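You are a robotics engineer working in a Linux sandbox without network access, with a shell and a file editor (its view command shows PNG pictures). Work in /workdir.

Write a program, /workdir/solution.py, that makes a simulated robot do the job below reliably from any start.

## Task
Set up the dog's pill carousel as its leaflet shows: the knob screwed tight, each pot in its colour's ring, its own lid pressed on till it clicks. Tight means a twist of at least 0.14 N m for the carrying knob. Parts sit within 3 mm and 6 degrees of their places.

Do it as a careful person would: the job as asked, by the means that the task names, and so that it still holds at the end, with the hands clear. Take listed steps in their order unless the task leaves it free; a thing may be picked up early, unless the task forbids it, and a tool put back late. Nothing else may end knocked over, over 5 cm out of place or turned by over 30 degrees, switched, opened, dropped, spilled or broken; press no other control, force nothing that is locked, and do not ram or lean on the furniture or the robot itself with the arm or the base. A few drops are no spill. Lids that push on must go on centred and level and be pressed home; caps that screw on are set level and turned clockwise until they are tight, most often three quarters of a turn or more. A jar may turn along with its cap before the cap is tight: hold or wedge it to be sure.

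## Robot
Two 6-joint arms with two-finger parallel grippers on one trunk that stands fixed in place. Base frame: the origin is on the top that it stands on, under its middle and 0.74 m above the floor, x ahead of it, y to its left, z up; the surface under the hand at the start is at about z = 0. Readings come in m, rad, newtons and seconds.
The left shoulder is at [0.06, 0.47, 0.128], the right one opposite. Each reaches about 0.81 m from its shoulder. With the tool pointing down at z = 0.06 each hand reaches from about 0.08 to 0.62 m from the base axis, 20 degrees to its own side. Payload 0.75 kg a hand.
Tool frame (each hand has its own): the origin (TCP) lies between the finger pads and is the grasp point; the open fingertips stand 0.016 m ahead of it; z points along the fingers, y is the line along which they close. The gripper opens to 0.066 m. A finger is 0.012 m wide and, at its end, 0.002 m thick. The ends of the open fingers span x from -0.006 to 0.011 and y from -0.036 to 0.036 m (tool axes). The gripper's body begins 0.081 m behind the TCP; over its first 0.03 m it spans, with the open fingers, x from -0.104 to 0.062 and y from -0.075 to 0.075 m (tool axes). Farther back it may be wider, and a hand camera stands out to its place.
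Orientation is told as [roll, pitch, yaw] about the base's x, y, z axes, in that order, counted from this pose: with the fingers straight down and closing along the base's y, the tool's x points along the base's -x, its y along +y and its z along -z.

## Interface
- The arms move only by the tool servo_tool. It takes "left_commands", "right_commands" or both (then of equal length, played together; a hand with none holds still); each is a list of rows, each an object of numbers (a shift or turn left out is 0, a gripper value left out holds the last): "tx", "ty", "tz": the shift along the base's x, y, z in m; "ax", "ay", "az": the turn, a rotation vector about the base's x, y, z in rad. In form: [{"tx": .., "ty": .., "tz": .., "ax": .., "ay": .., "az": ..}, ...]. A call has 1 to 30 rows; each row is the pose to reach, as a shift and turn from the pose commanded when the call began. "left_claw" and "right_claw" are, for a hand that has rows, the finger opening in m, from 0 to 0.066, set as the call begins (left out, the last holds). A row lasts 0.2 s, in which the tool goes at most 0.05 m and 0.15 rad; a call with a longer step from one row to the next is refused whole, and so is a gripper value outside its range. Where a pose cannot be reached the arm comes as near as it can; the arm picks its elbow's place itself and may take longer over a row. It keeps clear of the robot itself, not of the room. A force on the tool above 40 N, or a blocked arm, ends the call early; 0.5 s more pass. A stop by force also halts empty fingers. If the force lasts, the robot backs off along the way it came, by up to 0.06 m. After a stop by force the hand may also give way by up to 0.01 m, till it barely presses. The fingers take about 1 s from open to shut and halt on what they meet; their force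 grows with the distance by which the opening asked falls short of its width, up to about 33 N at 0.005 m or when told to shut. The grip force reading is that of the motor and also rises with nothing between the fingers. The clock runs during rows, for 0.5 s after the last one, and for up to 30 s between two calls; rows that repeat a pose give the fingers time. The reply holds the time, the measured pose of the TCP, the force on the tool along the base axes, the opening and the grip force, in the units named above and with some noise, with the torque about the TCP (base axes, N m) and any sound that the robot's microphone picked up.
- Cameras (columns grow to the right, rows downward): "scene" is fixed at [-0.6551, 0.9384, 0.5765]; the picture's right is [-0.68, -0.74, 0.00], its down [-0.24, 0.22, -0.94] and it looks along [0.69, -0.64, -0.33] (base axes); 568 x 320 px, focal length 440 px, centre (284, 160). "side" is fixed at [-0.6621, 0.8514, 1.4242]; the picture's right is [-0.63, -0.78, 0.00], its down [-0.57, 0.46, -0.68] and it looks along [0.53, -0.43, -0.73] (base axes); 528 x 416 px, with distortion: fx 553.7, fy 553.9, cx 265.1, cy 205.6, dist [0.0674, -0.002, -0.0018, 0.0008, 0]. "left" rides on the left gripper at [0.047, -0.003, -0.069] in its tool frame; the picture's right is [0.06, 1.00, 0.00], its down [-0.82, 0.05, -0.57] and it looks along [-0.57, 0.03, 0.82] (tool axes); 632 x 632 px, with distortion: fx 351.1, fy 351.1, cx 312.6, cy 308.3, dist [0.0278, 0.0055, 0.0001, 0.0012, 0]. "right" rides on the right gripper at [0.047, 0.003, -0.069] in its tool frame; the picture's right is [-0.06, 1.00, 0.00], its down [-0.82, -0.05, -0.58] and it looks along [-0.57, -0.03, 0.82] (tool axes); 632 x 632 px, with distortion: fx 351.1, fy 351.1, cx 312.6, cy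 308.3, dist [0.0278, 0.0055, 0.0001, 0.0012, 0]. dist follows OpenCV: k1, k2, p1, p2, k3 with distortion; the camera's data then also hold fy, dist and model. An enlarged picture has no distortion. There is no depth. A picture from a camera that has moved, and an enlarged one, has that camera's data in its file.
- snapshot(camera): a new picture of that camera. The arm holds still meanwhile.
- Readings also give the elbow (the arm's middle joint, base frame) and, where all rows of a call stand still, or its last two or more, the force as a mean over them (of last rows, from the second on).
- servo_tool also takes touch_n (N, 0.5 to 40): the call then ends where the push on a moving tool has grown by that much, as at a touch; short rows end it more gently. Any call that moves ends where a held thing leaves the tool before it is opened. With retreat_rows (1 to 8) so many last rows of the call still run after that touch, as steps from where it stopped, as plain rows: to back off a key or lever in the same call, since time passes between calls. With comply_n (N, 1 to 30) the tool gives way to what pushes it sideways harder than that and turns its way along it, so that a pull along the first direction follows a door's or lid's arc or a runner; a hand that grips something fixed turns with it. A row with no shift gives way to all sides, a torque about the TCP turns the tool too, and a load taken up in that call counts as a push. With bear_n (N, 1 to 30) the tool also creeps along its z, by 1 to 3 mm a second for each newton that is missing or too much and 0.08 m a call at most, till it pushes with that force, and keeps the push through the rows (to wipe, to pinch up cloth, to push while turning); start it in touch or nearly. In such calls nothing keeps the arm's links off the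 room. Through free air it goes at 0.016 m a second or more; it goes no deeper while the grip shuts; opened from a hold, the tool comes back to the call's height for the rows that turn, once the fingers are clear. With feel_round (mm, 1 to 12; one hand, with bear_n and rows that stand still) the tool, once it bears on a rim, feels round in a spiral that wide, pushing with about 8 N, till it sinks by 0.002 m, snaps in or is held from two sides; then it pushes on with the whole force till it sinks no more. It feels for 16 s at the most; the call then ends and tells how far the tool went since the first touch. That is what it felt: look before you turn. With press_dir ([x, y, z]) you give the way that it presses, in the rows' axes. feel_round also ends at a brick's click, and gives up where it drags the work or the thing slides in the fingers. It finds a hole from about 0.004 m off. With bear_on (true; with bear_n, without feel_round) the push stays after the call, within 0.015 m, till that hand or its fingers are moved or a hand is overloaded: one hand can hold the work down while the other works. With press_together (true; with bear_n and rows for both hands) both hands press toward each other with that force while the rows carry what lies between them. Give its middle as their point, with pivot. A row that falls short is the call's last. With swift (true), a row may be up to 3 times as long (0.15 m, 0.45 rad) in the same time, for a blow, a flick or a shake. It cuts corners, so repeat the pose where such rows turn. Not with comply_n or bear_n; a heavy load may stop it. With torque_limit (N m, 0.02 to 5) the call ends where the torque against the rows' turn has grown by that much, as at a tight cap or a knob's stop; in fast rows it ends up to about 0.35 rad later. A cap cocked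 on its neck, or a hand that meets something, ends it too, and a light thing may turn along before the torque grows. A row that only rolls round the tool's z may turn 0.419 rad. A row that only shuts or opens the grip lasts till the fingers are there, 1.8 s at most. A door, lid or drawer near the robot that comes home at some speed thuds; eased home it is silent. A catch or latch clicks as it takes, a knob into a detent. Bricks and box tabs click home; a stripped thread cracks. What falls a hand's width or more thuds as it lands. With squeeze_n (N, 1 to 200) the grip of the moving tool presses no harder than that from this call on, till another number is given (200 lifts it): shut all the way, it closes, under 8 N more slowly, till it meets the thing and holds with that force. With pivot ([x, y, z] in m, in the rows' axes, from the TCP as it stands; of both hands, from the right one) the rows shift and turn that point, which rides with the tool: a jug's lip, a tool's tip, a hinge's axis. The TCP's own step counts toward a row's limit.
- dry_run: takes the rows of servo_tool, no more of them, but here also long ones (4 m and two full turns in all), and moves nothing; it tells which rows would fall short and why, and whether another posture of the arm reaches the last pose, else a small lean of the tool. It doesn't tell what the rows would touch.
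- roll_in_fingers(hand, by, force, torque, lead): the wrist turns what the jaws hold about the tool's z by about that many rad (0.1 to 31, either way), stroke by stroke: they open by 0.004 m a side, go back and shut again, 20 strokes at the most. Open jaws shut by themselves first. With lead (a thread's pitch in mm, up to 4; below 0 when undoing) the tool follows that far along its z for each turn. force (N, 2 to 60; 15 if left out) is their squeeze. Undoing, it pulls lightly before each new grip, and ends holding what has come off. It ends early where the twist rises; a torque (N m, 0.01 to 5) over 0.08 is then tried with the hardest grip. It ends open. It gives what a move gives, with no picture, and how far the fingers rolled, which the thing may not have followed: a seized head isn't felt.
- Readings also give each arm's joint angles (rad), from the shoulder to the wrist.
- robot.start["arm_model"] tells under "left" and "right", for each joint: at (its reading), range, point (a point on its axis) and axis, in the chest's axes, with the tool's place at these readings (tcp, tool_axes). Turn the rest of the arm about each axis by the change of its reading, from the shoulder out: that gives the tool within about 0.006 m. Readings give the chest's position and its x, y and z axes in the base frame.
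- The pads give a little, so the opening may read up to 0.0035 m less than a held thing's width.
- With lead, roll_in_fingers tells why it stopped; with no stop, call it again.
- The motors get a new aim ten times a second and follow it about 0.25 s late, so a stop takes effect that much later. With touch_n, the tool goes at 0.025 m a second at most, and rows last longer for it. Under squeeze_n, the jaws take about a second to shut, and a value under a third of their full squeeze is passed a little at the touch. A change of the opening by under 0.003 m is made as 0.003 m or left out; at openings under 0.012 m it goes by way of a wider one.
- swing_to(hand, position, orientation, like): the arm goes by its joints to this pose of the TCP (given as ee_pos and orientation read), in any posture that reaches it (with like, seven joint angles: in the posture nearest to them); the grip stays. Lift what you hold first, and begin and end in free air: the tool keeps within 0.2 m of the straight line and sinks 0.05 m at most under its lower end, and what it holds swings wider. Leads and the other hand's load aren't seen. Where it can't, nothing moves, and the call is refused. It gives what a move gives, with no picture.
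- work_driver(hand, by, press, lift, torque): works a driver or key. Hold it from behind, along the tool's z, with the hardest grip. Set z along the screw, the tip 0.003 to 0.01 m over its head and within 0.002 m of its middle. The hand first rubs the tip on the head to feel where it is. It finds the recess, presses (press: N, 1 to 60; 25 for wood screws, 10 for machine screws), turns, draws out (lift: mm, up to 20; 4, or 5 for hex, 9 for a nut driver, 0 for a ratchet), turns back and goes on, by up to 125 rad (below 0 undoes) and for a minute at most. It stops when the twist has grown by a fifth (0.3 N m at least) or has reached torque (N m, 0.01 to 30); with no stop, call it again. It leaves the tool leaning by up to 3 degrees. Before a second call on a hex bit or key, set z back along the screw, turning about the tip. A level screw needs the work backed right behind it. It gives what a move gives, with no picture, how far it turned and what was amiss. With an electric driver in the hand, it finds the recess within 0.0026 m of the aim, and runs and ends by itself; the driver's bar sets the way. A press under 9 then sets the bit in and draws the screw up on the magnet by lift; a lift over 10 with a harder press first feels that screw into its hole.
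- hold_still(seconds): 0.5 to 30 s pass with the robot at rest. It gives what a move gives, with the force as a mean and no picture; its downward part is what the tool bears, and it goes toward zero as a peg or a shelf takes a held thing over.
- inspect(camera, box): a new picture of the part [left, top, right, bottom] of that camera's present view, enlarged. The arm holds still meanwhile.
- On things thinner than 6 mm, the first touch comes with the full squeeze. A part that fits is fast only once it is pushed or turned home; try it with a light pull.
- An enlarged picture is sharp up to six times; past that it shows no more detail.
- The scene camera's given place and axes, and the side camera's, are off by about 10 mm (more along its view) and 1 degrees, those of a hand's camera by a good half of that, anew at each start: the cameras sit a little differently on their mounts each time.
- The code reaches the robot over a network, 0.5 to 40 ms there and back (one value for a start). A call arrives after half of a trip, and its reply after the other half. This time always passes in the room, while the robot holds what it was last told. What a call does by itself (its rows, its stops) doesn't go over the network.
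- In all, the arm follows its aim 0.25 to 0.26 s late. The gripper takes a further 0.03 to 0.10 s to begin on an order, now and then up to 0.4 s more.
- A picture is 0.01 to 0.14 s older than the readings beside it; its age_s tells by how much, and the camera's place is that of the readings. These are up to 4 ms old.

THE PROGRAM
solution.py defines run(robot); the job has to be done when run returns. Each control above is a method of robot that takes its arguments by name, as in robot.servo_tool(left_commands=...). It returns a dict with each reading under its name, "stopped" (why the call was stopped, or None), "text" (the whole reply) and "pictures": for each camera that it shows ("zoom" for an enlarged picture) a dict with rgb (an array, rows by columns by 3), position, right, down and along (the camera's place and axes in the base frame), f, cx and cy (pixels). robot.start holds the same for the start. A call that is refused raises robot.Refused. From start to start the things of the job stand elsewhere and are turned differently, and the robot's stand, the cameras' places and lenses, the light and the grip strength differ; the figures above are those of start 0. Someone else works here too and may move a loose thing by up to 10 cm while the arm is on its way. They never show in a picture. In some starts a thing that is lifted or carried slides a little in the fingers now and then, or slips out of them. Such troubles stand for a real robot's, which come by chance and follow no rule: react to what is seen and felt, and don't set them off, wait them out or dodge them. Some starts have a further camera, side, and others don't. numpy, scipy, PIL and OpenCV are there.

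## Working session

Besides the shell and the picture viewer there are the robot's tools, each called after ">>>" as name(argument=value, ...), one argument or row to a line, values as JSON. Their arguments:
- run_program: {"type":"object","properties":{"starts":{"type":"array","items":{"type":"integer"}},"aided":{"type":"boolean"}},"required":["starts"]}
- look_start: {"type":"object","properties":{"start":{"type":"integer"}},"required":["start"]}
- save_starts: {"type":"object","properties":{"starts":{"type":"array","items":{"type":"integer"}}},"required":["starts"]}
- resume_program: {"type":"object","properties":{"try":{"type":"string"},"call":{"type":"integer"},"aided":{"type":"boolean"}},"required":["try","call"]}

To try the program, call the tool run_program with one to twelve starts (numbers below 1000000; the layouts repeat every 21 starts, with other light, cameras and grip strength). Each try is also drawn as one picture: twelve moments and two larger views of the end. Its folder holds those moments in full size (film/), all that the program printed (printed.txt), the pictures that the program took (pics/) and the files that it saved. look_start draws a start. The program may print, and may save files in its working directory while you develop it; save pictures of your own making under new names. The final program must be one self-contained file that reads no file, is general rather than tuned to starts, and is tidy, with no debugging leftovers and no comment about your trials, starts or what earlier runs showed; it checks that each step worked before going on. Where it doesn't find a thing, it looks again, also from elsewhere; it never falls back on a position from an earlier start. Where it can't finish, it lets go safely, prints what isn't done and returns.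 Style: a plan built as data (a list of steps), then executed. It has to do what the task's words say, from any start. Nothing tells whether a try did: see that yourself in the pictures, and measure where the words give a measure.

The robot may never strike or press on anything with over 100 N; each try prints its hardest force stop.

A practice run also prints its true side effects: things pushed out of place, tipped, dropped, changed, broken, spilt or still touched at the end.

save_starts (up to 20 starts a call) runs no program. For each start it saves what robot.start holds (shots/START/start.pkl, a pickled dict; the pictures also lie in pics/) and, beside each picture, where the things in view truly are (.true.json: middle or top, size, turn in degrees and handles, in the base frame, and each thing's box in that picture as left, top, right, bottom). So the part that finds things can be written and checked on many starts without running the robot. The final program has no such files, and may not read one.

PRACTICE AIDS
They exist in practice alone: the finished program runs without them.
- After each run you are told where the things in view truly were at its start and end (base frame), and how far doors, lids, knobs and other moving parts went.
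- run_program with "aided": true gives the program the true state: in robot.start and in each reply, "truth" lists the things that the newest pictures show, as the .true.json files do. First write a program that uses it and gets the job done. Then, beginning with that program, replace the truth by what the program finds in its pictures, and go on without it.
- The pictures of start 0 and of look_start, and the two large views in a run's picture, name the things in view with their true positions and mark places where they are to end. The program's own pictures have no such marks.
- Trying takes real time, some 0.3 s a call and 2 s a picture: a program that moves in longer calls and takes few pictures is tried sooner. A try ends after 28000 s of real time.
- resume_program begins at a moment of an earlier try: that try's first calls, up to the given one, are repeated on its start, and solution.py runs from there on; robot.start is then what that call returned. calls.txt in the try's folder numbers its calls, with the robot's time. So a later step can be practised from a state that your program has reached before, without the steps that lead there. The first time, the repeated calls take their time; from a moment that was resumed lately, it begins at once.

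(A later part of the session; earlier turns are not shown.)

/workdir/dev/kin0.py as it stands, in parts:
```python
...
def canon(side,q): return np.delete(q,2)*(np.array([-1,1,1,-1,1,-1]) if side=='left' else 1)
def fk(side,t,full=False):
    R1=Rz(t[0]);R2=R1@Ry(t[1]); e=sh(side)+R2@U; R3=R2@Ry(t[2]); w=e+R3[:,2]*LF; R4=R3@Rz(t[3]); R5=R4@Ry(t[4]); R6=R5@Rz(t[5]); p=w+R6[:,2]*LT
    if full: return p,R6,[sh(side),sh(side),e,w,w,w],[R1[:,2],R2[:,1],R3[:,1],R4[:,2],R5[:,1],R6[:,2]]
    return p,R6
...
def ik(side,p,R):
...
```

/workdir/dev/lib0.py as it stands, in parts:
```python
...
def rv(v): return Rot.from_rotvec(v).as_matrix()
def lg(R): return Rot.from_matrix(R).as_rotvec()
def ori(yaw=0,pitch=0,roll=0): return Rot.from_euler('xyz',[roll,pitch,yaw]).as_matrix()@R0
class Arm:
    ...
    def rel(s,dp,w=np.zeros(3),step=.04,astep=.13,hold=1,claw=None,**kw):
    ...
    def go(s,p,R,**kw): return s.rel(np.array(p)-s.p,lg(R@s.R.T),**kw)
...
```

View /workdir/dev/t.png

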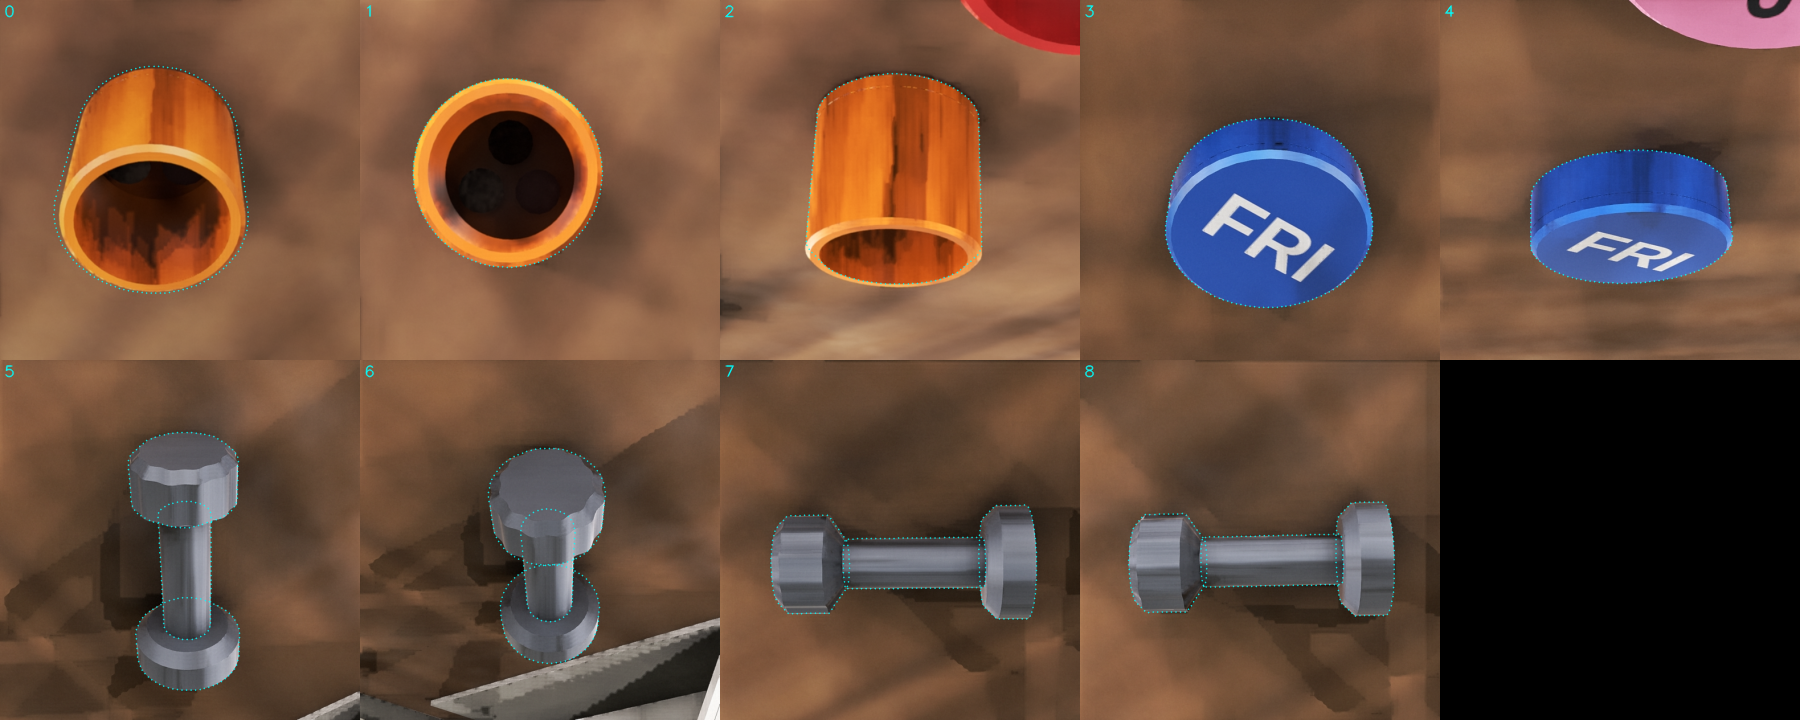

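```bash
cd /workdir; cat > solution.py <<'E'
import sys; sys.path.insert(0,'/workdir/dev')
from lib0 import *
from kin0 import *
def run(robot):
    log=[]; np.set_printoptions(linewidth=200,suppress=True)
    A=Arm(robot,'right',log); cp=A.p; cR=A.R; t=[0]
    def rep(tag):
        qc=ik('right',cp,cR); q=canon('right',A.q)
        print(f'{tag:14s} t={A.last["clock"]:5.1f}','p-cmd',((A.p-cp)*1000).round(1),'q-qc mrad',((q-qc)*1000).round(0),'F',A.last['right_contact_force'],'M',A.last['right_moment'])
    def mv(d,w=(0,0,0),tag='',**kw):
        nonlocal cp,cR
        A.rel(d,w,**kw); cp=cp+d; cR=rv(w)@cR; rep(tag or str((np.array(d)*1000).round().astype(int).tolist()))
    def hold(s):
        A.last=robot.hold_still(seconds=s); rep('hold%g'%s)
    rep('start'); hold(1)
    mv(np.array([.27,-.1,.13])-cp,lg(ori(1.05)@cR.T),'go'); hold(.5); hold(1); hold(3); mv([0,0,0]); mv([0,0,0])
    for d in([0,.002,0],)*4+([0,-.002,0],)*6: mv(d)
    hold(2)
    for d in([0,0,-.002],)*5+([0,0,.002],)*6: mv(d)
    hold(2)
    for d in([.002,0,0],)*3+([-.002,0,0],)*5: mv(d)
    mv([0,0,.04]); mv([0,0,-.04]); mv([0,0,-.04],step=.005); mv([0,0,.04],step=.005);mv([0,0,-.04],step=.01,hold=5); mv([0,0,.04],step=.01,hold=5)
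E
```

```text
(no output)
```

>>> run_program(
  starts=[7],
)

```text
start 7: the program ran to its end; ended at 56 s after 44 calls; force stops 0; side effects: none; picture: runs/006_start7/film.png
truly, at the start (base frame, m): pill carousel base middle [0.253, -0.05, 0.016], turned -99.0 degrees; day pot middle [0.305, 0.16, 0.017], turned -10.0 degrees; day pot middle [0.427, 0.161, 0.017], turned -85.0 degrees; day pot middle [0.436, 0.002, 0.017], turned -126.0 degrees; day pot middle [0.289, 0.222, 0.017], turned -21.0 degrees; day pot middle [0.213, 0.126, 0.017], turned 130.0 degrees; day pot middle [0.189, 0.201, 0.017], turned -111.0 degrees; day pot middle [0.448, 0.074, 0.017], turned -23.0 degrees; day lid middle [0.318, -0.34, 0.006], turned -173.0 degrees; day lid middle [0.319, -0.426, 0.006], turned 44.0 degrees; day lid middle [0.091, -0.293, 0.006], turned 72.0 degrees; day lid middle [0.06, -0.165, 0.006], turned -101.0 degrees; day lid middle [0.279, -0.215, 0.006], turned 67.0 degrees; day lid middle [0.444, -0.155, 0.006], turned 113.0 degrees; day lid middle [0.233, -0.341, 0.006], turned 78.0 degrees; carrying knob middle [0.427, -0.331, 0.017], turned 151.0 degrees
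truly, at the end (base frame, m): pill carousel base middle [0.253, -0.05, 0.016], turned -99.0 degrees; day pot middle [0.305, 0.16, 0.017], turned -10.0 degrees; day pot middle [0.427, 0.161, 0.017], turned -85.0 degrees; day pot middle [0.436, 0.002, 0.017], turned -126.0 degrees; day pot middle [0.289, 0.222, 0.017], turned -21.0 degrees; day pot middle [0.213, 0.126, 0.017], turned 130.0 degrees; day pot middle [0.189, 0.201, 0.017], turned -111.0 degrees; day pot middle [0.448, 0.074, 0.017], turned -23.0 degrees; day lid middle [0.318, -0.34, 0.006], turned -173.0 degrees; day lid middle [0.319, -0.426, 0.006], turned 44.0 degrees; day lid middle [0.091, -0.293, 0.006], turned 72.0 degrees; day lid middle [0.06, -0.165, 0.006], turned -101.0 degrees; day lid middle [0.279, -0.215, 0.006], turned 67.0 degrees; day lid middle [0.444, -0.155, 0.006], turned 113.0 degrees; day lid middle [0.233, -0.341, 0.006], turned 78.0 degrees; carrying knob middle [0.427, -0.331, 0.017], turned 151.0 degrees
md [  5.7 -33.    3.6] q-qc mrad [-55. -66.  82.   3.  10.  40.] F [3.0, -0.1, -3.9] M [-0.14, 0.37, -0.21]
[0, 0, 2]      t= 32.4 p-cmd [  5.2 -34.    2.2] q-qc mrad [-55. -65.  85.   3.  12.  40.] F [2.5, -0.8, -4.0] M [-0.2, 0.4, -0.19]
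[0, 0, 2]      t= 33.3 p-cmd [  4.8 -34.7   0.8] q-qc mrad [-55. -63.  88.   3.  13.  40.] F [1.3, -0.4, -5.2] M [-0.22, 0.45, -0.2]
[0, 0, 2]      t= 34.3 p-cmd [  4.6 -34.8  -0.1] q-qc mrad [-55. -61.  89.   3.  14.  40.] F [2.1, -2.1, -5.0] M [-0.16, 0.51, -0.3]
hold2          t= 36.8 p-cmd [  5.1 -34.7   0.8] q-qc mrad [-55. -61.  87.   3.  14.  40.] F [2.4, -1.1, -6.3] M [-0.1, 0.41, -0.23]
[2, 0, 0]      t= 37.8 p-cmd [  4.  -34.2   2.1] q-qc mrad [-53. -65.  86.   3.  17.  42.] F [1.3, -2.2, -6.1] M [-0.17, 0.44, -0.24]
[2, 0, 0]      t= 38.7 p-cmd [  3.5 -32.6   4.4] q-qc mrad [-51. -68.  82.   3.  15.  43.] F [-0.3, -3.8, -3.7] M [0.01, 0.41, -0.18]
[2, 0, 0]      t= 39.7 p-cmd [  2.9 -32.1   5.8] q-qc mrad [-48. -71.  82.   3.  16.  42.] F [-0.7, -2.4, -3.2] M [-0.04, 0.26, -0.22]
[-2, 0, 0]     t= 40.6 p-cmd [  5.1 -31.9   5.9] q-qc mrad [-52. -70.  77.   3.  15.  38.] F [2.8, 0.4, -1.9] M [-0.07, 0.38, -0.18]
[-2, 0, 0]     t= 41.5 p-cmd [  7.2 -31.8   6. ] q-qc mrad [-56. -67.  72.   3.  17.  34.] F [3.3, 0.3, -1.8] M [-0.08, 0.38, -0.11]
[-2, 0, 0]     t= 42.5 p-cmd [  8.9 -31.6   5.9] q-qc mrad [-60. -63.  68.   3.  16.  33.] F [5.6, 2.8, -1.5] M [-0.08, 0.39, -0.15]
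[-2, 0, 0]     t= 43.4 p-cmd [ 10.5 -31.5   5.7] q-qc mrad [-63. -61.  67.   3.  14.  36.] F [5.7, 3.4, 0.0] M [-0.11, 0.42, -0.17]
[-2, 0, 0]     t= 44.4 p-cmd [ 12.1 -31.3   5.7] q-qc mrad [-67. -58.  63.   3.  14.  37.] F [6.5, 4.3, -0.4] M [-0.06, 0.46, -0.21]
[0, 0, 40]     t= 45.3 p-cmd [  8.9 -33.7  -1.7] q-qc mrad [-61. -53.  79.  -0.  16.  39.] F [2.8, -1.4, -4.1] M [0.12, 0.41, -0.17]
[0, 0, -40]    t= 46.3 p-cmd [ 12.9 -28.2  19.1] q-qc mrad [-63. -85.  53.   2.   9.  39.] F [5.9, 0.1, 8.6] M [0.7, 0.26, -0.31]
[0, 0, -40]    t= 48.6 p-cmd [  7.7 -29.7  15.6] q-qc mrad [-54. -86.  70.   3.  13.  43.] F [1.9, 0.1, 1.7] M [0.07, 0.27, -0.18]
[0, 0, 40]     t= 51.0 p-cmd [  5.  -35.7  -5.8] q-qc mrad [-58. -48.  90.   3.  14.  39.] F [4.0, -0.3, -8.4] M [-0.21, 0.66, -0.28]
[0, 0, -40]    t= 53.3 p-cmd [  5.9 -30.3  14.8] q-qc mrad [-53. -90.  77.   3.   9.  37.] F [0.9, 1.2, 2.2] M [-0.05, 0.19, -0.15]
[0, 0, 40]     t= 55.6 p-cmd [  6.3 -35.6  -3.7] q-qc mrad [-60. -52.  84.   2.  17.  37.] F [3.2, -0.5, -6.6] M [-0.16, 0.55, -0.24]
```

```bash
cd /workdir; cat runs/006_start7/printed.txt | head -42
```

```text
start          t=  0.0 p-cmd [0. 0. 0.] q-qc mrad [-1.  2. -0.  0.  1. -0.] F [-0.2, 0.0, -0.9] M [0.0, 0.04, 0.01]
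hold1          t=  1.6 p-cmd [-0.7 -0.1  0. ] q-qc mrad [-1.  2. -0.  0.  5. -0.] F [-1.4, -1.4, -1.1] M [0.02, -0.01, 0.0]
go             t=  3.9 p-cmd [ 15.  -31.4  13.2] q-qc mrad [-71. -65.  49.  -2.  26.  58.] F [1.8, -5.6, -0.7] M [0.31, 0.44, -0.32]
hold0.5        t=  5.0 p-cmd [ 14.3 -30.5  12.5] q-qc mrad [-67. -64.  49.  -2.  26.  56.] F [2.8, -6.2, -0.8] M [0.33, 0.45, -0.31]
hold1          t=  6.5 p-cmd [ 14.2 -30.3  12.4] q-qc mrad [-67. -64.  49.  -2.  26.  56.] F [2.0, -5.1, -1.1] M [0.34, 0.48, -0.35]
hold3          t= 10.0 p-cmd [ 14.  -30.   12.8] q-qc mrad [-65. -62.  47.  -2.  26.  56.] F [2.1, -5.9, -0.8] M [0.33, 0.48, -0.37]
[0, 0, 0]      t= 11.0 p-cmd [ 14.  -30.   12.8] q-qc mrad [-65. -62.  47.  -2.  26.  56.] F [3.1, -5.1, -1.2] M [0.35, 0.43, -0.33]
[0, 0, 0]      t= 11.9 p-cmd [ 14.  -29.9  12.7] q-qc mrad [-65. -62.  47.  -2.  26.  56.] F [3.0, -5.7, -0.8] M [0.37, 0.46, -0.29]
[0, 2, 0]      t= 12.9 p-cmd [ 13.9 -31.8  12.7] q-qc mrad [-67. -68.  55.  -2.  23.  54.] F [2.1, -5.3, -0.8] M [0.36, 0.44, -0.35]
[0, 2, 0]      t= 13.8 p-cmd [ 13.9 -33.7  12.7] q-qc mrad [-69. -74.  63.  -2.  21.  52.] F [3.3, -4.4, -0.9] M [0.35, 0.46, -0.33]
[0, 2, 0]      t= 14.8 p-cmd [ 13.9 -35.6  12.7] q-qc mrad [-71. -79.  72.  -2.  18.  48.] F [3.4, -4.4, -0.3] M [0.35, 0.42, -0.3]
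[0, 2, 0]      t= 15.7 p-cmd [ 13.9 -37.5  12.7] q-qc mrad [-74. -85.  80.  -2.  15.  45.] F [2.8, -5.9, -0.6] M [0.35, 0.44, -0.31]
[0, -2, 0]     t= 16.6 p-cmd [ 13.6 -35.1  12.3] q-qc mrad [-71. -79.  72.  -2.  18.  48.] F [2.5, -3.6, 1.2] M [0.34, 0.42, -0.36]
[0, -2, 0]     t= 17.6 p-cmd [ 13.8 -32.7  11.3] q-qc mrad [-69. -74.  66.  -0.  12.  49.] F [5.8, 1.1, 2.0] M [0.18, 0.38, -0.28]
[0, -2, 0]     t= 18.5 p-cmd [ 12.5 -31.5   9.6] q-qc mrad [-66. -68.  64.  -0.  12.  47.] F [4.6, 1.3, 1.1] M [0.13, 0.35, -0.27]
[0, -2, 0]     t= 19.5 p-cmd [ 11.2 -30.9   7.8] q-qc mrad [-64. -64.  64.   2.  14.  46.] F [5.9, 3.2, 1.1] M [0.02, 0.37, -0.24]
[0, -2, 0]     t= 20.4 p-cmd [ 10.2 -30.    7.4] q-qc mrad [-59. -62.  61.   2.  17.  47.] F [4.8, 4.9, 1.0] M [-0.04, 0.37, -0.28]
[0, -2, 0]     t= 21.4 p-cmd [  9.4 -28.8   7. ] q-qc mrad [-57. -58.  60.   2.  15.  47.] F [5.7, 4.8, 0.4] M [-0.05, 0.33, -0.23]
hold2          t= 23.9 p-cmd [  9.2 -29.1   7.1] q-qc mrad [-57. -60.  60.   2.  17.  45.] F [5.4, 3.9, -0.7] M [-0.03, 0.4, -0.26]
[0, 0, -2]     t= 24.8 p-cmd [  9.2 -29.2   7.7] q-qc mrad [-57. -63.  63.   2.  12.  45.] F [5.2, 3.6, 1.1] M [-0.01, 0.39, -0.22]
[0, 0, -2]     t= 25.8 p-cmd [  9.  -29.4   8.6] q-qc mrad [-57. -64.  63.   2.  13.  44.] F [5.6, 2.9, 1.1] M [0.05, 0.34, -0.22]
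[0, 0, -2]     t= 26.7 p-cmd [  9.  -29.    9.8] q-qc mrad [-57. -66.  62.   2.  15.  44.] F [4.9, 2.7, 0.6] M [-0.01, 0.36, -0.22]
[0, 0, -2]     t= 27.7 p-cmd [  8.2 -30.1   9.1] q-qc mrad [-57. -68.  67.   2.  16.  40.] F [4.7, 2.7, 0.7] M [-0.07, 0.35, -0.13]
[0, 0, -2]     t= 28.6 p-cmd [  7.6 -30.7   8.9] q-qc mrad [-55. -72.  71.   2.  13.  40.] F [4.9, 2.5, -0.3] M [-0.03, 0.34, -0.17]
[0, 0, 2]      t= 29.6 p-cmd [  6.9 -31.1   7.1] q-qc mrad [-55. -70.  76.   3.  11.  40.] F [3.1, 0.8, -1.4] M [-0.04, 0.31, -0.19]
[0, 0, 2]      t= 30.5 p-cmd [  6.3 -31.9   5.2] q-qc mrad [-55. -68.  80.   3.  10.  40.] F [3.9, 1.9, -2.6] M [-0.15, 0.32, -0.15]
[0, 0, 2]      t= 31.4 p-cmd [  5.7 -33.    3.6] q-qc mrad [-55. -66.  82.   3.  10.  40.] F [3.0, -0.1, -3.9] M [-0.14, 0.37, -0.21]
[0, 0, 2]      t= 32.4 p-cmd [  5.2 -34.    2.2] q-qc mrad [-55. -65.  85.   3.  12.  40.] F [2.5, -0.8, -4.0] M [-0.2, 0.4, -0.19]
[0, 0, 2]      t= 33.3 p-cmd [  4.8 -34.7   0.8] q-qc mrad [-55. -63.  88.   3.  13.  40.] F [1.3, -0.4, -5.2] M [-0.22, 0.45, -0.2]
[0, 0, 2]      t= 34.3 p-cmd [  4.6 -34.8  -0.1] q-qc mrad [-55. -61.  89.   3.  14.  40.] F [2.1, -2.1, -5.0] M [-0.16, 0.51, -0.3]
hold2          t= 36.8 p-cmd [  5.1 -34.7   0.8] q-qc mrad [-55. -61.  87.   3.  14.  40.] F [2.4, -1.1, -6.3] M [-0.1, 0.41, -0.23]
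[2, 0, 0]      t= 37.8 p-cmd [  4.  -34.2   2.1] q-qc mrad [-53. -65.  86.   3.  17.  42.] F [1.3, -2.2, -6.1] M [-0.17, 0.44, -0.24]
[2, 0, 0]      t= 38.7 p-cmd [  3.5 -32.6   4.4] q-qc mrad [-51. -68.  82.   3.  15.  43.] F [-0.3, -3.8, -3.7] M [0.01, 0.41, -0.18]
[2, 0, 0]      t= 39.7 p-cmd [  2.9 -32.1   5.8] q-qc mrad [-48. -71.  82.   3.  16.  42.] F [-0.7, -2.4, -3.2] M [-0.04, 0.26, -0.22]
[-2, 0, 0]     t= 40.6 p-cmd [  5.1 -31.9   5.9] q-qc mrad [-52. -70.  77.   3.  15.  38.] F [2.8, 0.4, -1.9] M [-0.07, 0.38, -0.18]
[-2, 0, 0]     t= 41.5 p-cmd [  7.2 -31.8   6. ] q-qc mrad [-56. -67.  72.   3.  17.  34.] F [3.3, 0.3, -1.8] M [-0.08, 0.38, -0.11]
[-2, 0, 0]     t= 42.5 p-cmd [  8.9 -31.6   5.9] q-qc mrad [-60. -63.  68.   3.  16.  33.] F [5.6, 2.8, -1.5] M [-0.08, 0.39, -0.15]
[-2, 0, 0]     t= 43.4 p-cmd [ 10.5 -31.5   5.7] q-qc mrad [-63. -61.  67.   3.  14.  36.] F [5.7, 3.4, 0.0] M [-0.11, 0.42, -0.17]
[-2, 0, 0]     t= 44.4 p-cmd [ 12.1 -31.3   5.7] q-qc mrad [-67. -58.  63.   3.  14.  37.] F [6.5, 4.3, -0.4] M [-0.06, 0.46, -0.21]
[0, 0, 40]     t= 45.3 p-cmd [  8.9 -33.7  -1.7] q-qc mrad [-61. -53.  79.  -0.  16.  39.] F [2.8, -1.4, -4.1] M [0.12, 0.41, -0.17]
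[0, 0, -40]    t= 46.3 p-cmd [ 12.9 -28.2  19.1] q-qc mrad [-63. -85.  53.   2.   9.  39.] F [5.9, 0.1, 8.6] M [0.7, 0.26, -0.31]
[0, 0, -40]    t= 48.6 p-cmd [  7.7 -29.7  15.6] q-qc mrad [-54. -86.  70.   3.  13.  43.] F [1.9, 0.1, 1.7] M [0.07, 0.27, -0.18]
```

```bash
cd /workdir; cat > solution.py <<'E'
import sys; sys.path.insert(0,'/workdir/dev')
from lib0 import *
from kin0 import *
def run(robot):
    out=open('out.txt','w'); rec=[]
    log=[]; np.set_printoptions(linewidth=200,suppress=True)
    Arm(robot,'left',log).go([.3,.45,.25],ori())
    A=Arm(robot,'right',log); cp=A.p; cR=A.R; t=[0]
    def rep(tag):
        qc=ik('right',cp,cR); q=canon('right',A.q)
        ex={k:v for k,v in A.last.items() if k not in robot.start and 'mean' not in k and 'allow' not in k}
        print(f'{tag:10s}',((A.p-cp)*1000).round(1),((q-qc)*1000).round(0).astype(int),A.last['right_contact_force'],ex or '',file=out)
        rec.append((tag,cp,cR,qc,q,A.last))
    def mv(d,w=(0,0,0),tag='',**kw):
        nonlocal cp,cR
        A.rel(d,w,**kw); cp=cp+d; cR=rv(w)@cR; rep(tag or ','.join('%d'%round(x*1000) for x in d))
    def hold(s):
        A.last=robot.hold_still(seconds=s); rep('hold%g'%s)
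    rep('start'); hold(1)
    mv(np.array([.27,-.1,.13])-cp,lg(ori(1.05)@cR.T),'go'); hold(.5); hold(3)
    for d in([0,.002,0],)*3+([0,-.002,0],)*5: mv(d)
    for d in([0,0,-.002],)*5+([0,0,.002],)*6: mv(d)
    for d in([.002,0,0],)*3+([-.002,0,0],)*4: mv(d)
    mv([0,0,.04]); mv([0,0,-.04]); hold(1); mv([0,0,-.04],step=.005); mv([0,0,.04],step=.005);mv([0,0,-.04],step=.01,hold=5); mv([0,0,.04],step=.01,hold=5)
    # decaying joint-space shake
    for rep_ in range(3):
      for amp in(.02,.012):
        mv([0,0,.02]); mv([0,0,-.02]); qc=ik('right',cp,cR); rows=[]
        for k in range(12):
            p,R=fk('right',qc+(-1)**k*amp*(1-k/11)*np.array([1,1,-1,1,1,1])); rows.append(dict(zip(('tx','ty','tz','ax','ay','az'),map(float,np.r_[p-cp,lg(R@cR.T)]))))
        A.last=robot.servo_tool(right_commands=rows); rep('shake%g'%amp)
      mv([.03,-.04,0])
    pickle.dump(rec,open('rec.pkl','wb')); out.close()
E
```

```text
(no output)
```

>>> run_program(
  starts=[7],
)

```text
start 7: the program ran to its end; ended at 82 s after 59 calls; force stops 0; side effects: none; picture: runs/007_start7/film.png
truly, at the start (base frame, m): pill carousel base middle [0.253, -0.05, 0.016], turned -99.0 degrees; day pot middle [0.305, 0.16, 0.017], turned -10.0 degrees; day pot middle [0.427, 0.161, 0.017], turned -85.0 degrees; day pot middle [0.436, 0.002, 0.017], turned -126.0 degrees; day pot middle [0.289, 0.222, 0.017], turned -21.0 degrees; day pot middle [0.213, 0.126, 0.017], turned 130.0 degrees; day pot middle [0.189, 0.201, 0.017], turned -111.0 degrees; day pot middle [0.448, 0.074, 0.017], turned -23.0 degrees; day lid middle [0.318, -0.34, 0.006], turned -173.0 degrees; day lid middle [0.319, -0.426, 0.006], turned 44.0 degrees; day lid middle [0.091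, -0.293, 0.006], turned 72.0 degrees; day lid middle [0.06, -0.165, 0.006], turned -101.0 degrees; day lid middle [0.279, -0.215, 0.006], turned 67.0 degrees; day lid middle [0.444, -0.155, 0.006], turned 113.0 degrees; day lid middle [0.233, -0.341, 0.006], turned 78.0 degrees; carrying knob middle [0.427, -0.331, 0.017], turned 151.0 degrees
truly, at the end (base frame, m): pill carousel base middle [0.166, -0.038, 0.016], turned -100.0 degrees; day pot middle [0.305, 0.16, 0.017], turned -10.0 degrees; day pot middle [0.427, 0.161, 0.017], turned -85.0 degrees; day pot middle [0.436, 0.002, 0.017], turned -126.0 degrees; day pot middle [0.289, 0.222, 0.017], turned -21.0 degrees; day pot middle [0.213, 0.126, 0.017], turned 130.0 degrees; day pot middle [0.189, 0.201, 0.017], turned -111.0 degrees; day pot middle [0.448, 0.074, 0.017], turned -23.0 degrees; day lid middle [0.318, -0.34, 0.006], turned -173.0 degrees; day lid middle [0.319, -0.426, 0.006], turned 44.0 degrees; day lid middle [0.091, -0.293, 0.006], turned 72.0 degrees; day lid middle [0.06, -0.165, 0.006], turned -101.0 degrees; day lid middle [0.279, -0.215, 0.006], turned 67.0 degrees; day lid middle [0.444, -0.155, 0.006], turned 113.0 degrees; day lid middle [0.233, -0.341, 0.006], turned 78.0 degrees; carrying knob middle [0.427, -0.331, 0.017], turned 151.0 degrees
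```

```bash
cd /workdir; cat runs/007_start7/out.txt
```

```text
start      [0. 0. 0.] [-1  2  0  0  1  0] [-0.2, 0.0, -0.9] 
hold1      [-0.5 -0.2  0.2] [-1  2 -2  0  6  0] [-0.1, 0.0, -1.3] 
go         [-0.9 -6.1 -4. ] [-10  -9  28   7  -9  -2] [-0.8, -2.7, -0.2] 
hold0.5    [-0.9 -5.8 -3.9] [-8 -8 28  7 -9 -2] [-1.1, -3.1, -0.3] 
hold3      [-0.9 -5.3 -3.8] [-8 -8 26  7 -9 -2] [-1.8, -2.8, 0.3] 
0,2,0      [-0.9 -5.6 -3.5] [ -8 -10  27   7 -10  -4] [-2.1, -4.3, -1.2] 
0,2,0      [-0.6 -5.4 -3.8] [ -8 -11  28   7 -12  -6] [-2.4, -4.0, -1.4] 
0,2,0      [-0.6 -5.5 -3.2] [ -7  -9  27   7 -10  -8] [-0.4, -4.2, -1.1] 
0,-2,0     [-0.8 -3.4 -3.2] [-5 -4 18  7 -7 -6] [-0.3, -0.1, 1.1] 
0,-2,0     [-1.2 -1.6 -3.9] [-3  2 11  7 -7 -4] [1.7, 3.1, 0.9] 
0,-2,0     [-1.3 -0.6 -5.1] [-1  8  9  7 -4 -2] [1.7, 2.4, 0.3] 
0,-2,0     [-2.5  0.1 -7.6] [ 2 11  8  7 -4  1] [2.1, 3.3, -0.5] 
0,-2,0     [-3.3  0.2 -8.3] [ 4 14  9  5 -6  2] [2.8, 4.8, 0.2] 
0,0,-2     [-3.3  0.  -6.8] [ 4 10  9  5 -3  2] [1.7, 4.1, 0.0] 
0,0,-2     [-3.1  0.2 -5.9] [ 4  9  7  5 -2  2] [2.1, 3.3, 0.2] 
0,0,-2     [-3.2  0.2 -4.7] [ 4  7  6  5 -1  2] [0.2, 2.2, 0.9] 
0,0,-2     [-2.9  0.  -4.5] [ 4  5  9  5 -5  2] [0.3, 2.7, -0.1] 
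0,0,-2     [-2.8  0.2 -3.2] [ 4  3  6  5 -4  2] [0.9, 2.5, 1.3] 
0,0,2      [-3.  -0.3 -5.3] [ 2  5 11  5 -7  2] [0.9, 0.4, -0.4] 
0,0,2      [-3.7 -1.3 -7.2] [ 2  7 15  5 -8  2] [0.7, 1.7, -0.4] 
0,0,2      [-4.  -2.4 -9.2] [ 2  9 19  5 -8  2] [0.5, 1.1, -1.2] 
0,0,2      [ -4.8  -3.2 -10.2] [ 2  8 22  5 -7  2] [0.5, -0.4, -1.3] 
0,0,2      [ -5.   -3.7 -11.7] [ 2 10 26  5 -9  0] [-0.2, 0.0, -2.7] 
0,0,2      [ -4.4  -3.3 -12.2] [  2  12  26   5 -10   0] [-0.6, 0.6, -2.2] 
2,0,0      [ -5.   -3.2 -10.6] [ 3  8 23  5 -8  1] [-0.7, -0.6, -2.8] 
2,0,0      [-4.5 -3.  -8.8] [ 3  5 23  5 -8 -1] [-1.6, -1.1, -0.8] 
2,0,0      [-5.  -2.5 -7. ] [ 4  2 21  5 -5  2] [-1.6, -1.2, -1.2] 
-2,0,0     [-2.9 -2.5 -6.9] [ 0  5 16  5 -4 -2] [-0.5, 0.7, -0.1] 
-2,0,0     [-0.9 -2.5 -6.8] [-4  8 11  5 -2 -6] [0.9, 1.5, -0.7] 
-2,0,0     [ 1.1 -2.4 -6.7] [-8 11  7  5 -3 -9] [1.2, 2.8, -0.6] 
-2,0,0     [ 1.  -2.3 -8.3] [-7 14 11  5 -7 -9] [3.0, 3.2, -1.0] 
0,0,40     [ -0.2  -4.1 -12.4] [ -7  11  26   5 -10  -7] [-0.2, -0.3, -1.7] 
0,0,-40    [ 0.2 -2.8  0.9] [ -7 -11  13   5  -7  -7] [0.3, -0.5, 0.8] 
hold1      [ 0.1 -2.9  0.6] [ -5 -11  14   5  -7  -7] [0.8, 0.1, 0.9] 
0,0,-40    [-0.5 -2.7  1.1] [ -5 -12  15   5  -8  -7] [-0.3, -0.1, 2.0] 
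0,0,40     [ -1.7  -5.2 -11.6] [-5 12 25  5 -7 -7] [0.9, 0.6, -1.5] 
0,0,-40    [ 0.1 -1.5  1.2] [-5 -9  8  5 -7 -7] [0.4, -0.3, 1.3] 
0,0,40     [ -1.1  -4.2 -11.2] [-5 14 19  5 -6 -7] [0.2, -0.4, -1.6] 
0,0,20     [ -0.6  -3.4 -10.9] [-5 14 19  5 -5 -7] [0.2, 0.2, -2.4] 
0,0,-20    [-0.3 -1.8 -1.5] [-5  0  7  5 -2 -7] [2.0, 1.7, 0.3] 
shake0.02  [-1.4 -2.8 -5. ] [-2  1 16  5 -4 -4] [-0.8, -1.7, -0.6] 
0,0,20     [ -1.7  -3.3 -10.8] [-2 14 19  5 -3 -4] [-0.2, -0.1, -1.1] 
0,0,-20    [-1.  -1.6 -2.8] [-2  0 11  5 -6 -4] [0.9, 0.8, 1.8] 
shake0.012 [-1.8 -2.1 -3.4] [-2  0 13  7 -4 -6] [0.3, -0.2, 0.0] 
30,-40,0   [-2.  -0.5 -6. ] [ 1 11  5  7  1  0] [2.8, 3.8, -0.7] 
0,0,20     [ -3.2  -2.7 -10.2] [-1 11 19  7 -3 -2] [-0.1, 0.2, -1.2] 
0,0,-20    [-2.  -1.  -0.8] [ 1 -5  9  7 -1 -2] [1.1, 0.9, 0.8] 
shake0.02  [-2.4 -1.4 -3.7] [-1  0 10  9 -2 -7] [-0.9, -0.1, -1.0] 
0,0,20     [ -2.9  -2.2 -10.5] [-1 15 17  9 -3 -7] [-0.5, 0.5, -1.8] 
0,0,-20    [-1.3  0.2 -0.4] [-1 -3  3  9 -1 -9] [0.1, 0.5, 0.6] 
shake0.012 [-1.  -1.1 -3.1] [-3  0  9  7 -4 -7] [1.7, 0.9, 1.0] 
30,-40,0   [-2.8 -0.1 -5.2] [ 2  8  8  7  1 -2] [4.0, 2.5, -0.1] 
0,0,20     [-5.  -2.4 -9.9] [ 1  9 22  7 -4 -4] [-0.2, 1.5, -1.7] 
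0,0,-20    [-3.5 -0.8  0.3] [ 1 -8 10  7  1 -4] [0.9, 1.0, 0.6] 
shake0.02  [-2.6 -2.7 -2.5] [ -5  -3  12  10   3 -12] [-2.2, -1.8, -0.7] 
0,0,20     [-2.9 -3.2 -9.6] [ -5  13  17  10   1 -12] [0.9, 0.2, -2.6] 
0,0,-20    [-0.9 -0.9  1.4] [ -5  -4   1  10   5 -12] [0.3, 0.2, 1.1] 
shake0.012 [-2.5 -0.8 -1.6] [-1 -3 10  9 -2 -5] [1.0, 1.8, 0.0] 
30,-40,0   [-1.1  1.1 -6.2] [-1 15  3 10 -2 -3] [3.3, 3.6, 0.2] 
```

```bash
cd /workdir/dev; cat > stiff0.py <<'E'
from kin0 import *; from lib0 import *
import matplotlib
E
cat > stiff0.py <<'E'
from kin0 import *; from lib0 import *
np.set_printoptions(linewidth=200,suppress=True)
rec=pickle.load(open('../runs/007_start7/rec.pkl','rb'))
E=[];T=[];prev=None
for tag,cp,cR,qc,q,r in rec[2:]:
    R=Rot.from_euler('xyz',r['right_orientation']).as_matrix()@R0; q=ik('right',r['right_ee_pos'],R)
    p,R,P,Ax=fk('right',q,True); F=np.array(r['right_contact_force']);M=np.array(r['right_moment'])
    T.append([Ax[j]@(np.cross(p-P[j],F)+M) for j in range(6)]);E.append(q-qc)
    if prev is not None and len(E)<36: print(f'{tag:9s}','dq',((q-prev)*1000).round(1),'e',(E[-1]*1000).round(1),'tau',np.round(T[-1],2))
    prev=q
E=np.array(E);T=np.array(T)
for j in range(6): 
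    c=np.polyfit(E[:,j],T[:,j],1); print(j,c.round(2),np.std(T[:,j]-np.polyval(c,E[:,j])).round(3))
print(rec[3][5]['text'])
E
python3 stiff0.py
```

```text
hold0.5   dq [ 0.4  0.7 -1.4  0.   0.7  0.4] e [-8.3 -9.3 27.   7.3 -9.8 -0.1] tau [-0.3   0.2   1.05 -0.07  0.71  0.05]
hold3     dq [ 0.6  0.7 -1.3 -0.  -0.3 -1.4] e [ -7.7  -8.6  25.7   7.3 -10.1  -1.5] tau [ 0.01 -0.08  0.88  0.06  0.71  0.06]
0,2,0     dq [ 2.5  3.2 -5.7 -1.   0.5  0.8] e [ -7.5 -11.1  28.3   6.2 -12.2  -3.1] tau [-0.12  0.49  1.64 -0.05  0.93 -0.01]
0,2,0     dq [ 2.4  6.9 -9.  -1.   2.2  0.7] e [ -7.4  -9.8  27.5   5.2 -12.7  -4.7] tau [0.02 0.56 1.65 0.07 0.89 0.03]
0,2,0     dq [ 2.2  4.8 -9.1  0.   4.3  1.2] e [ -7.4 -10.7  26.8   5.2 -11.1  -5.7] tau [-0.68  0.42  1.33 -0.36  0.72 -0.05]
0,-2,0    dq [ 0.5 -0.   0.1  0.  -0.   0.5] e [-4.6 -5.1 18.4  5.2 -8.4 -2.9] tau [ 0.09 -0.45 -0.23  0.04  0.07  0.  ]
0,-2,0    dq [ 0.6 -0.6  3.3  0.  -2.7  0.6] e [-1.8  0.  13.4  5.2 -8.5 -0.1] tau [-0.02 -0.39 -1.23  0.06 -0.7   0.04]
0,-2,0    dq [-1.   1.9  1.3  0.   2.8 -3. ] e [-0.4  7.6  6.5  5.2 -3.1 -0.7] tau [-0.13 -0.09 -0.85 -0.05 -0.53  0.  ]
0,-2,0    dq [ 0.9 -1.4 10.8  0.  -6.3  0.9] e [ 2.9 11.8  9.   5.3 -6.8  2.5] tau [-0.12  0.21 -0.92  0.01 -0.76  0.03]
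0,-2,0    dq [-0.6 -4.6  9.3 -0.  -2.6 -2.6] e [ 4.6 12.8 10.1  5.2 -6.9  2.3] tau [-0.07 -0.05 -1.55  0.   -1.04  0.04]
0,0,-2    dq [-0.2 -0.1  1.9 -0.  -1.8 -0.2] e [ 4.4 11.   7.6  5.2 -2.5  2.1] tau [ 0.21  0.02 -1.19  0.14 -0.83  0.02]
0,0,-2    dq [-0.2 -0.   3.9 -0.  -6.8 -0.2] e [ 4.2  9.2  7.   5.2 -3.2  1.9] tau [-0.13 -0.07 -1.12 -0.01 -0.74  0.04]
0,0,-2    dq [ 0.2 -1.3  4.7  0.  -6.4  2.2] e [ 4.4  6.1  7.4  5.2 -3.5  4. ] tau [ 0.35 -0.36 -0.8   0.18 -0.37  0.03]
0,0,-2    dq [-0.8 -0.3  6.7 -0.  -9.4 -0.9] e [ 3.6  4.   9.7  5.2 -6.8  3.1] tau [ 0.42  0.09 -0.61  0.23 -0.42  0.03]
0,0,-2    dq [ 0.   0.1  2.3 -0.  -4.4  0. ] e [ 3.6  2.3  7.8  5.2 -5.1  3.1] tau [ 0.11 -0.56 -1.11  0.14 -0.51  0.08]
0,0,2     dq [-0.2 -0.3  0.8  0.   1.5 -0.2] e [ 3.4  3.8 12.9  5.2 -9.7  3. ] tau [-0.29  0.14 -0.14 -0.12 -0.18  0.04]
0,0,2     dq [ 0.3 -0.8  0.8  0.   5.   0.3] e [  3.7   4.8  18.    5.3 -10.8   3.3] tau [ 0.08  0.14 -0.41  0.08 -0.37  0.02]
0,0,2     dq [-0.7  1.  -1.3  0.   7.4 -0.7] e [ 3.   7.5 21.   5.3 -9.6  2.6] tau [ 0.04  0.41 -0.08  0.04 -0.32 -0.  ]
0,0,2     dq [ 0.7 -1.2 -1.6  0.   7.8  0.7] e [ 3.7  8.  23.8  5.3 -7.9  3.3] tau [-0.26  0.48  0.33 -0.11 -0.05 -0.  ]
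0,0,2     dq [-0.6  0.4 -2.2  1.   5.9 -2.8] e [ 3.1 10.1 26.   6.3 -8.1  0.5] tau [ 0.01  1.09  0.76  0.05 -0.03  0.06]
0,0,2     dq [-0.3 -0.6 -4.3 -1.1  3.  -0. ] e [  2.8  11.1  26.2   5.2 -11.3   0.5] tau [ 0.3   0.92  0.56  0.21 -0.05  0.04]
2,0,0     dq [-2.8 -0.3 -5.2 -0.1  3.5 -2.7] e [ 4.1  7.6 25.7  5.1 -9.3  1.9] tau [0.09 1.15 1.01 0.1  0.13 0.04]
2,0,0     dq [-5.4 -0.3 -5.9  0.9  1.2 -5.6] e [ 2.9  4.1 24.5  6.1 -9.6  0.3] tau [0.3  0.34 0.72 0.17 0.35 0.05]
2,0,0     dq [-2.   0.3 -6.7 -1.1  3.4 -1.7] e [ 4.9  1.1 22.6  5.  -7.7  2.7] tau [0.29 0.48 0.83 0.17 0.33 0.04]
-2,0,0    dq [-0.2  0.1 -0.5 -0.   0.4 -0.2] e [ 0.6  4.4 17.4  5.  -5.8 -1.6] tau [ 0.31  0.03 -0.08  0.16 -0.08  0.02]
-2,0,0    dq [ 0.  -0.1 -0.2 -0.   0.3  0. ] e [-3.4  7.6 12.4  5.  -4.  -5.7] tau [ 0.04  0.35 -0.23  0.   -0.29 -0.05]
-2,0,0    dq [ 0.1 -1.1  1.2  0.1 -2.2  2.1] e [-7.4  9.7  9.   5.1 -4.7 -7.7] tau [ 0.2   0.34 -0.57  0.06 -0.51 -0.05]
-2,0,0    dq [ 4.4 -0.4  6.2  0.1 -3.8  4.4] e [-7.1 12.5 10.5  5.1 -7.  -7.4] tau [-0.38  0.43 -0.88 -0.21 -0.83 -0.04]
0,0,40    dq [  0.3 -26.1 -84.8  -0.1 120.8   1. ] e [ -6.8  11.1  26.3   5.  -11.3  -6.5] tau [ 0.04  0.65  0.53  0.03  0.01 -0.03]
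0,0,-40   dq [   0.2    0.8   89.6    1.2 -123.4   -0.7] e [ -6.6 -12.8  15.3   6.2  -9.5  -7.2] tau [-0.17 -0.32 -0.14 -0.07  0.08 -0.04]
hold1     dq [ 0.1  1.1 -0.5 -0.   1.5  0.1] e [ -6.5 -11.7  14.8   6.2  -8.1  -7.1] tau [-0.29 -0.35 -0.37 -0.13 -0.07  0.02]
0,0,-40   dq [   1.5   39.3   80.8    0.2 -120.1    0.7] e [ -5.  -12.3  14.5   6.4  -7.2  -6.4] tau [ 0.13 -0.81 -0.47  0.04  0.06 -0.04]
0,0,40    dq [  0.  -16.8 -71.1  -1.3 120.8  -0.9] e [-5.  10.9 24.5  5.1 -7.4 -7.3] tau [-0.15  0.58  0.11 -0.11 -0.24 -0.05]
0,0,-40   dq [   0.6   19.5   66.6    0.3 -121.1   -0. ] e [-4.4 -9.5 10.   5.4 -7.5 -7.3] tau [-0.17 -0.5  -0.31 -0.06  0.05 -0.04]
0 [20.92  0.01] 0.214
1 [28.16  0.08] 0.384
2 [87.91 -1.43] 0.443
3 [ 5.39 -0.03] 0.118
4 [-56.57  -0.47] 0.409
5 [5.15 0.03] 0.032
clock: 8.4
left_ee_pos: [0.301, 0.4488, 0.2601]
left_orientation: [-0.019, 0.005, -0.003]
left_contact_force: [1.9, -0.7, 1.4]
left_mean force: [2.29, -1.0, 1.35]
left_moment: [0.03, -0.05, 0.04]
left_grip_width: 0.066
left_gripper_force: 0.1
left_joint angles: [0.072, -0.38, 0.0, 1.848, 0.019, 1.679, 0.07]
left_elbow: [0.0039, 0.474, 0.429]
right_ee_pos: [0.2691, -0.1058, 0.1261]
right_orientation: [0.007, 0.008, 1.04]
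right_contact_force: [-1.1, -3.1, -0.3]
right_mean force: [-1.84, -3.06, -0.36]
right_moment: [-0.04, 0.06, -0.05]
right_grip_width: 0.066
right_gripper_force: 0.0
right_joint angles: [1.047, 0.251, 0.0, 1.585, 0.007, 1.316, 0.003]
right_elbow: [0.1262, -0.356, 0.4041]
chest position: [0.0001, 0.0, 0.1281]
chest axes: [[1.0, 0.0, 0.0], [0.0, 1.0, 0.0], [0.0, 0.0, 1.0]]
```

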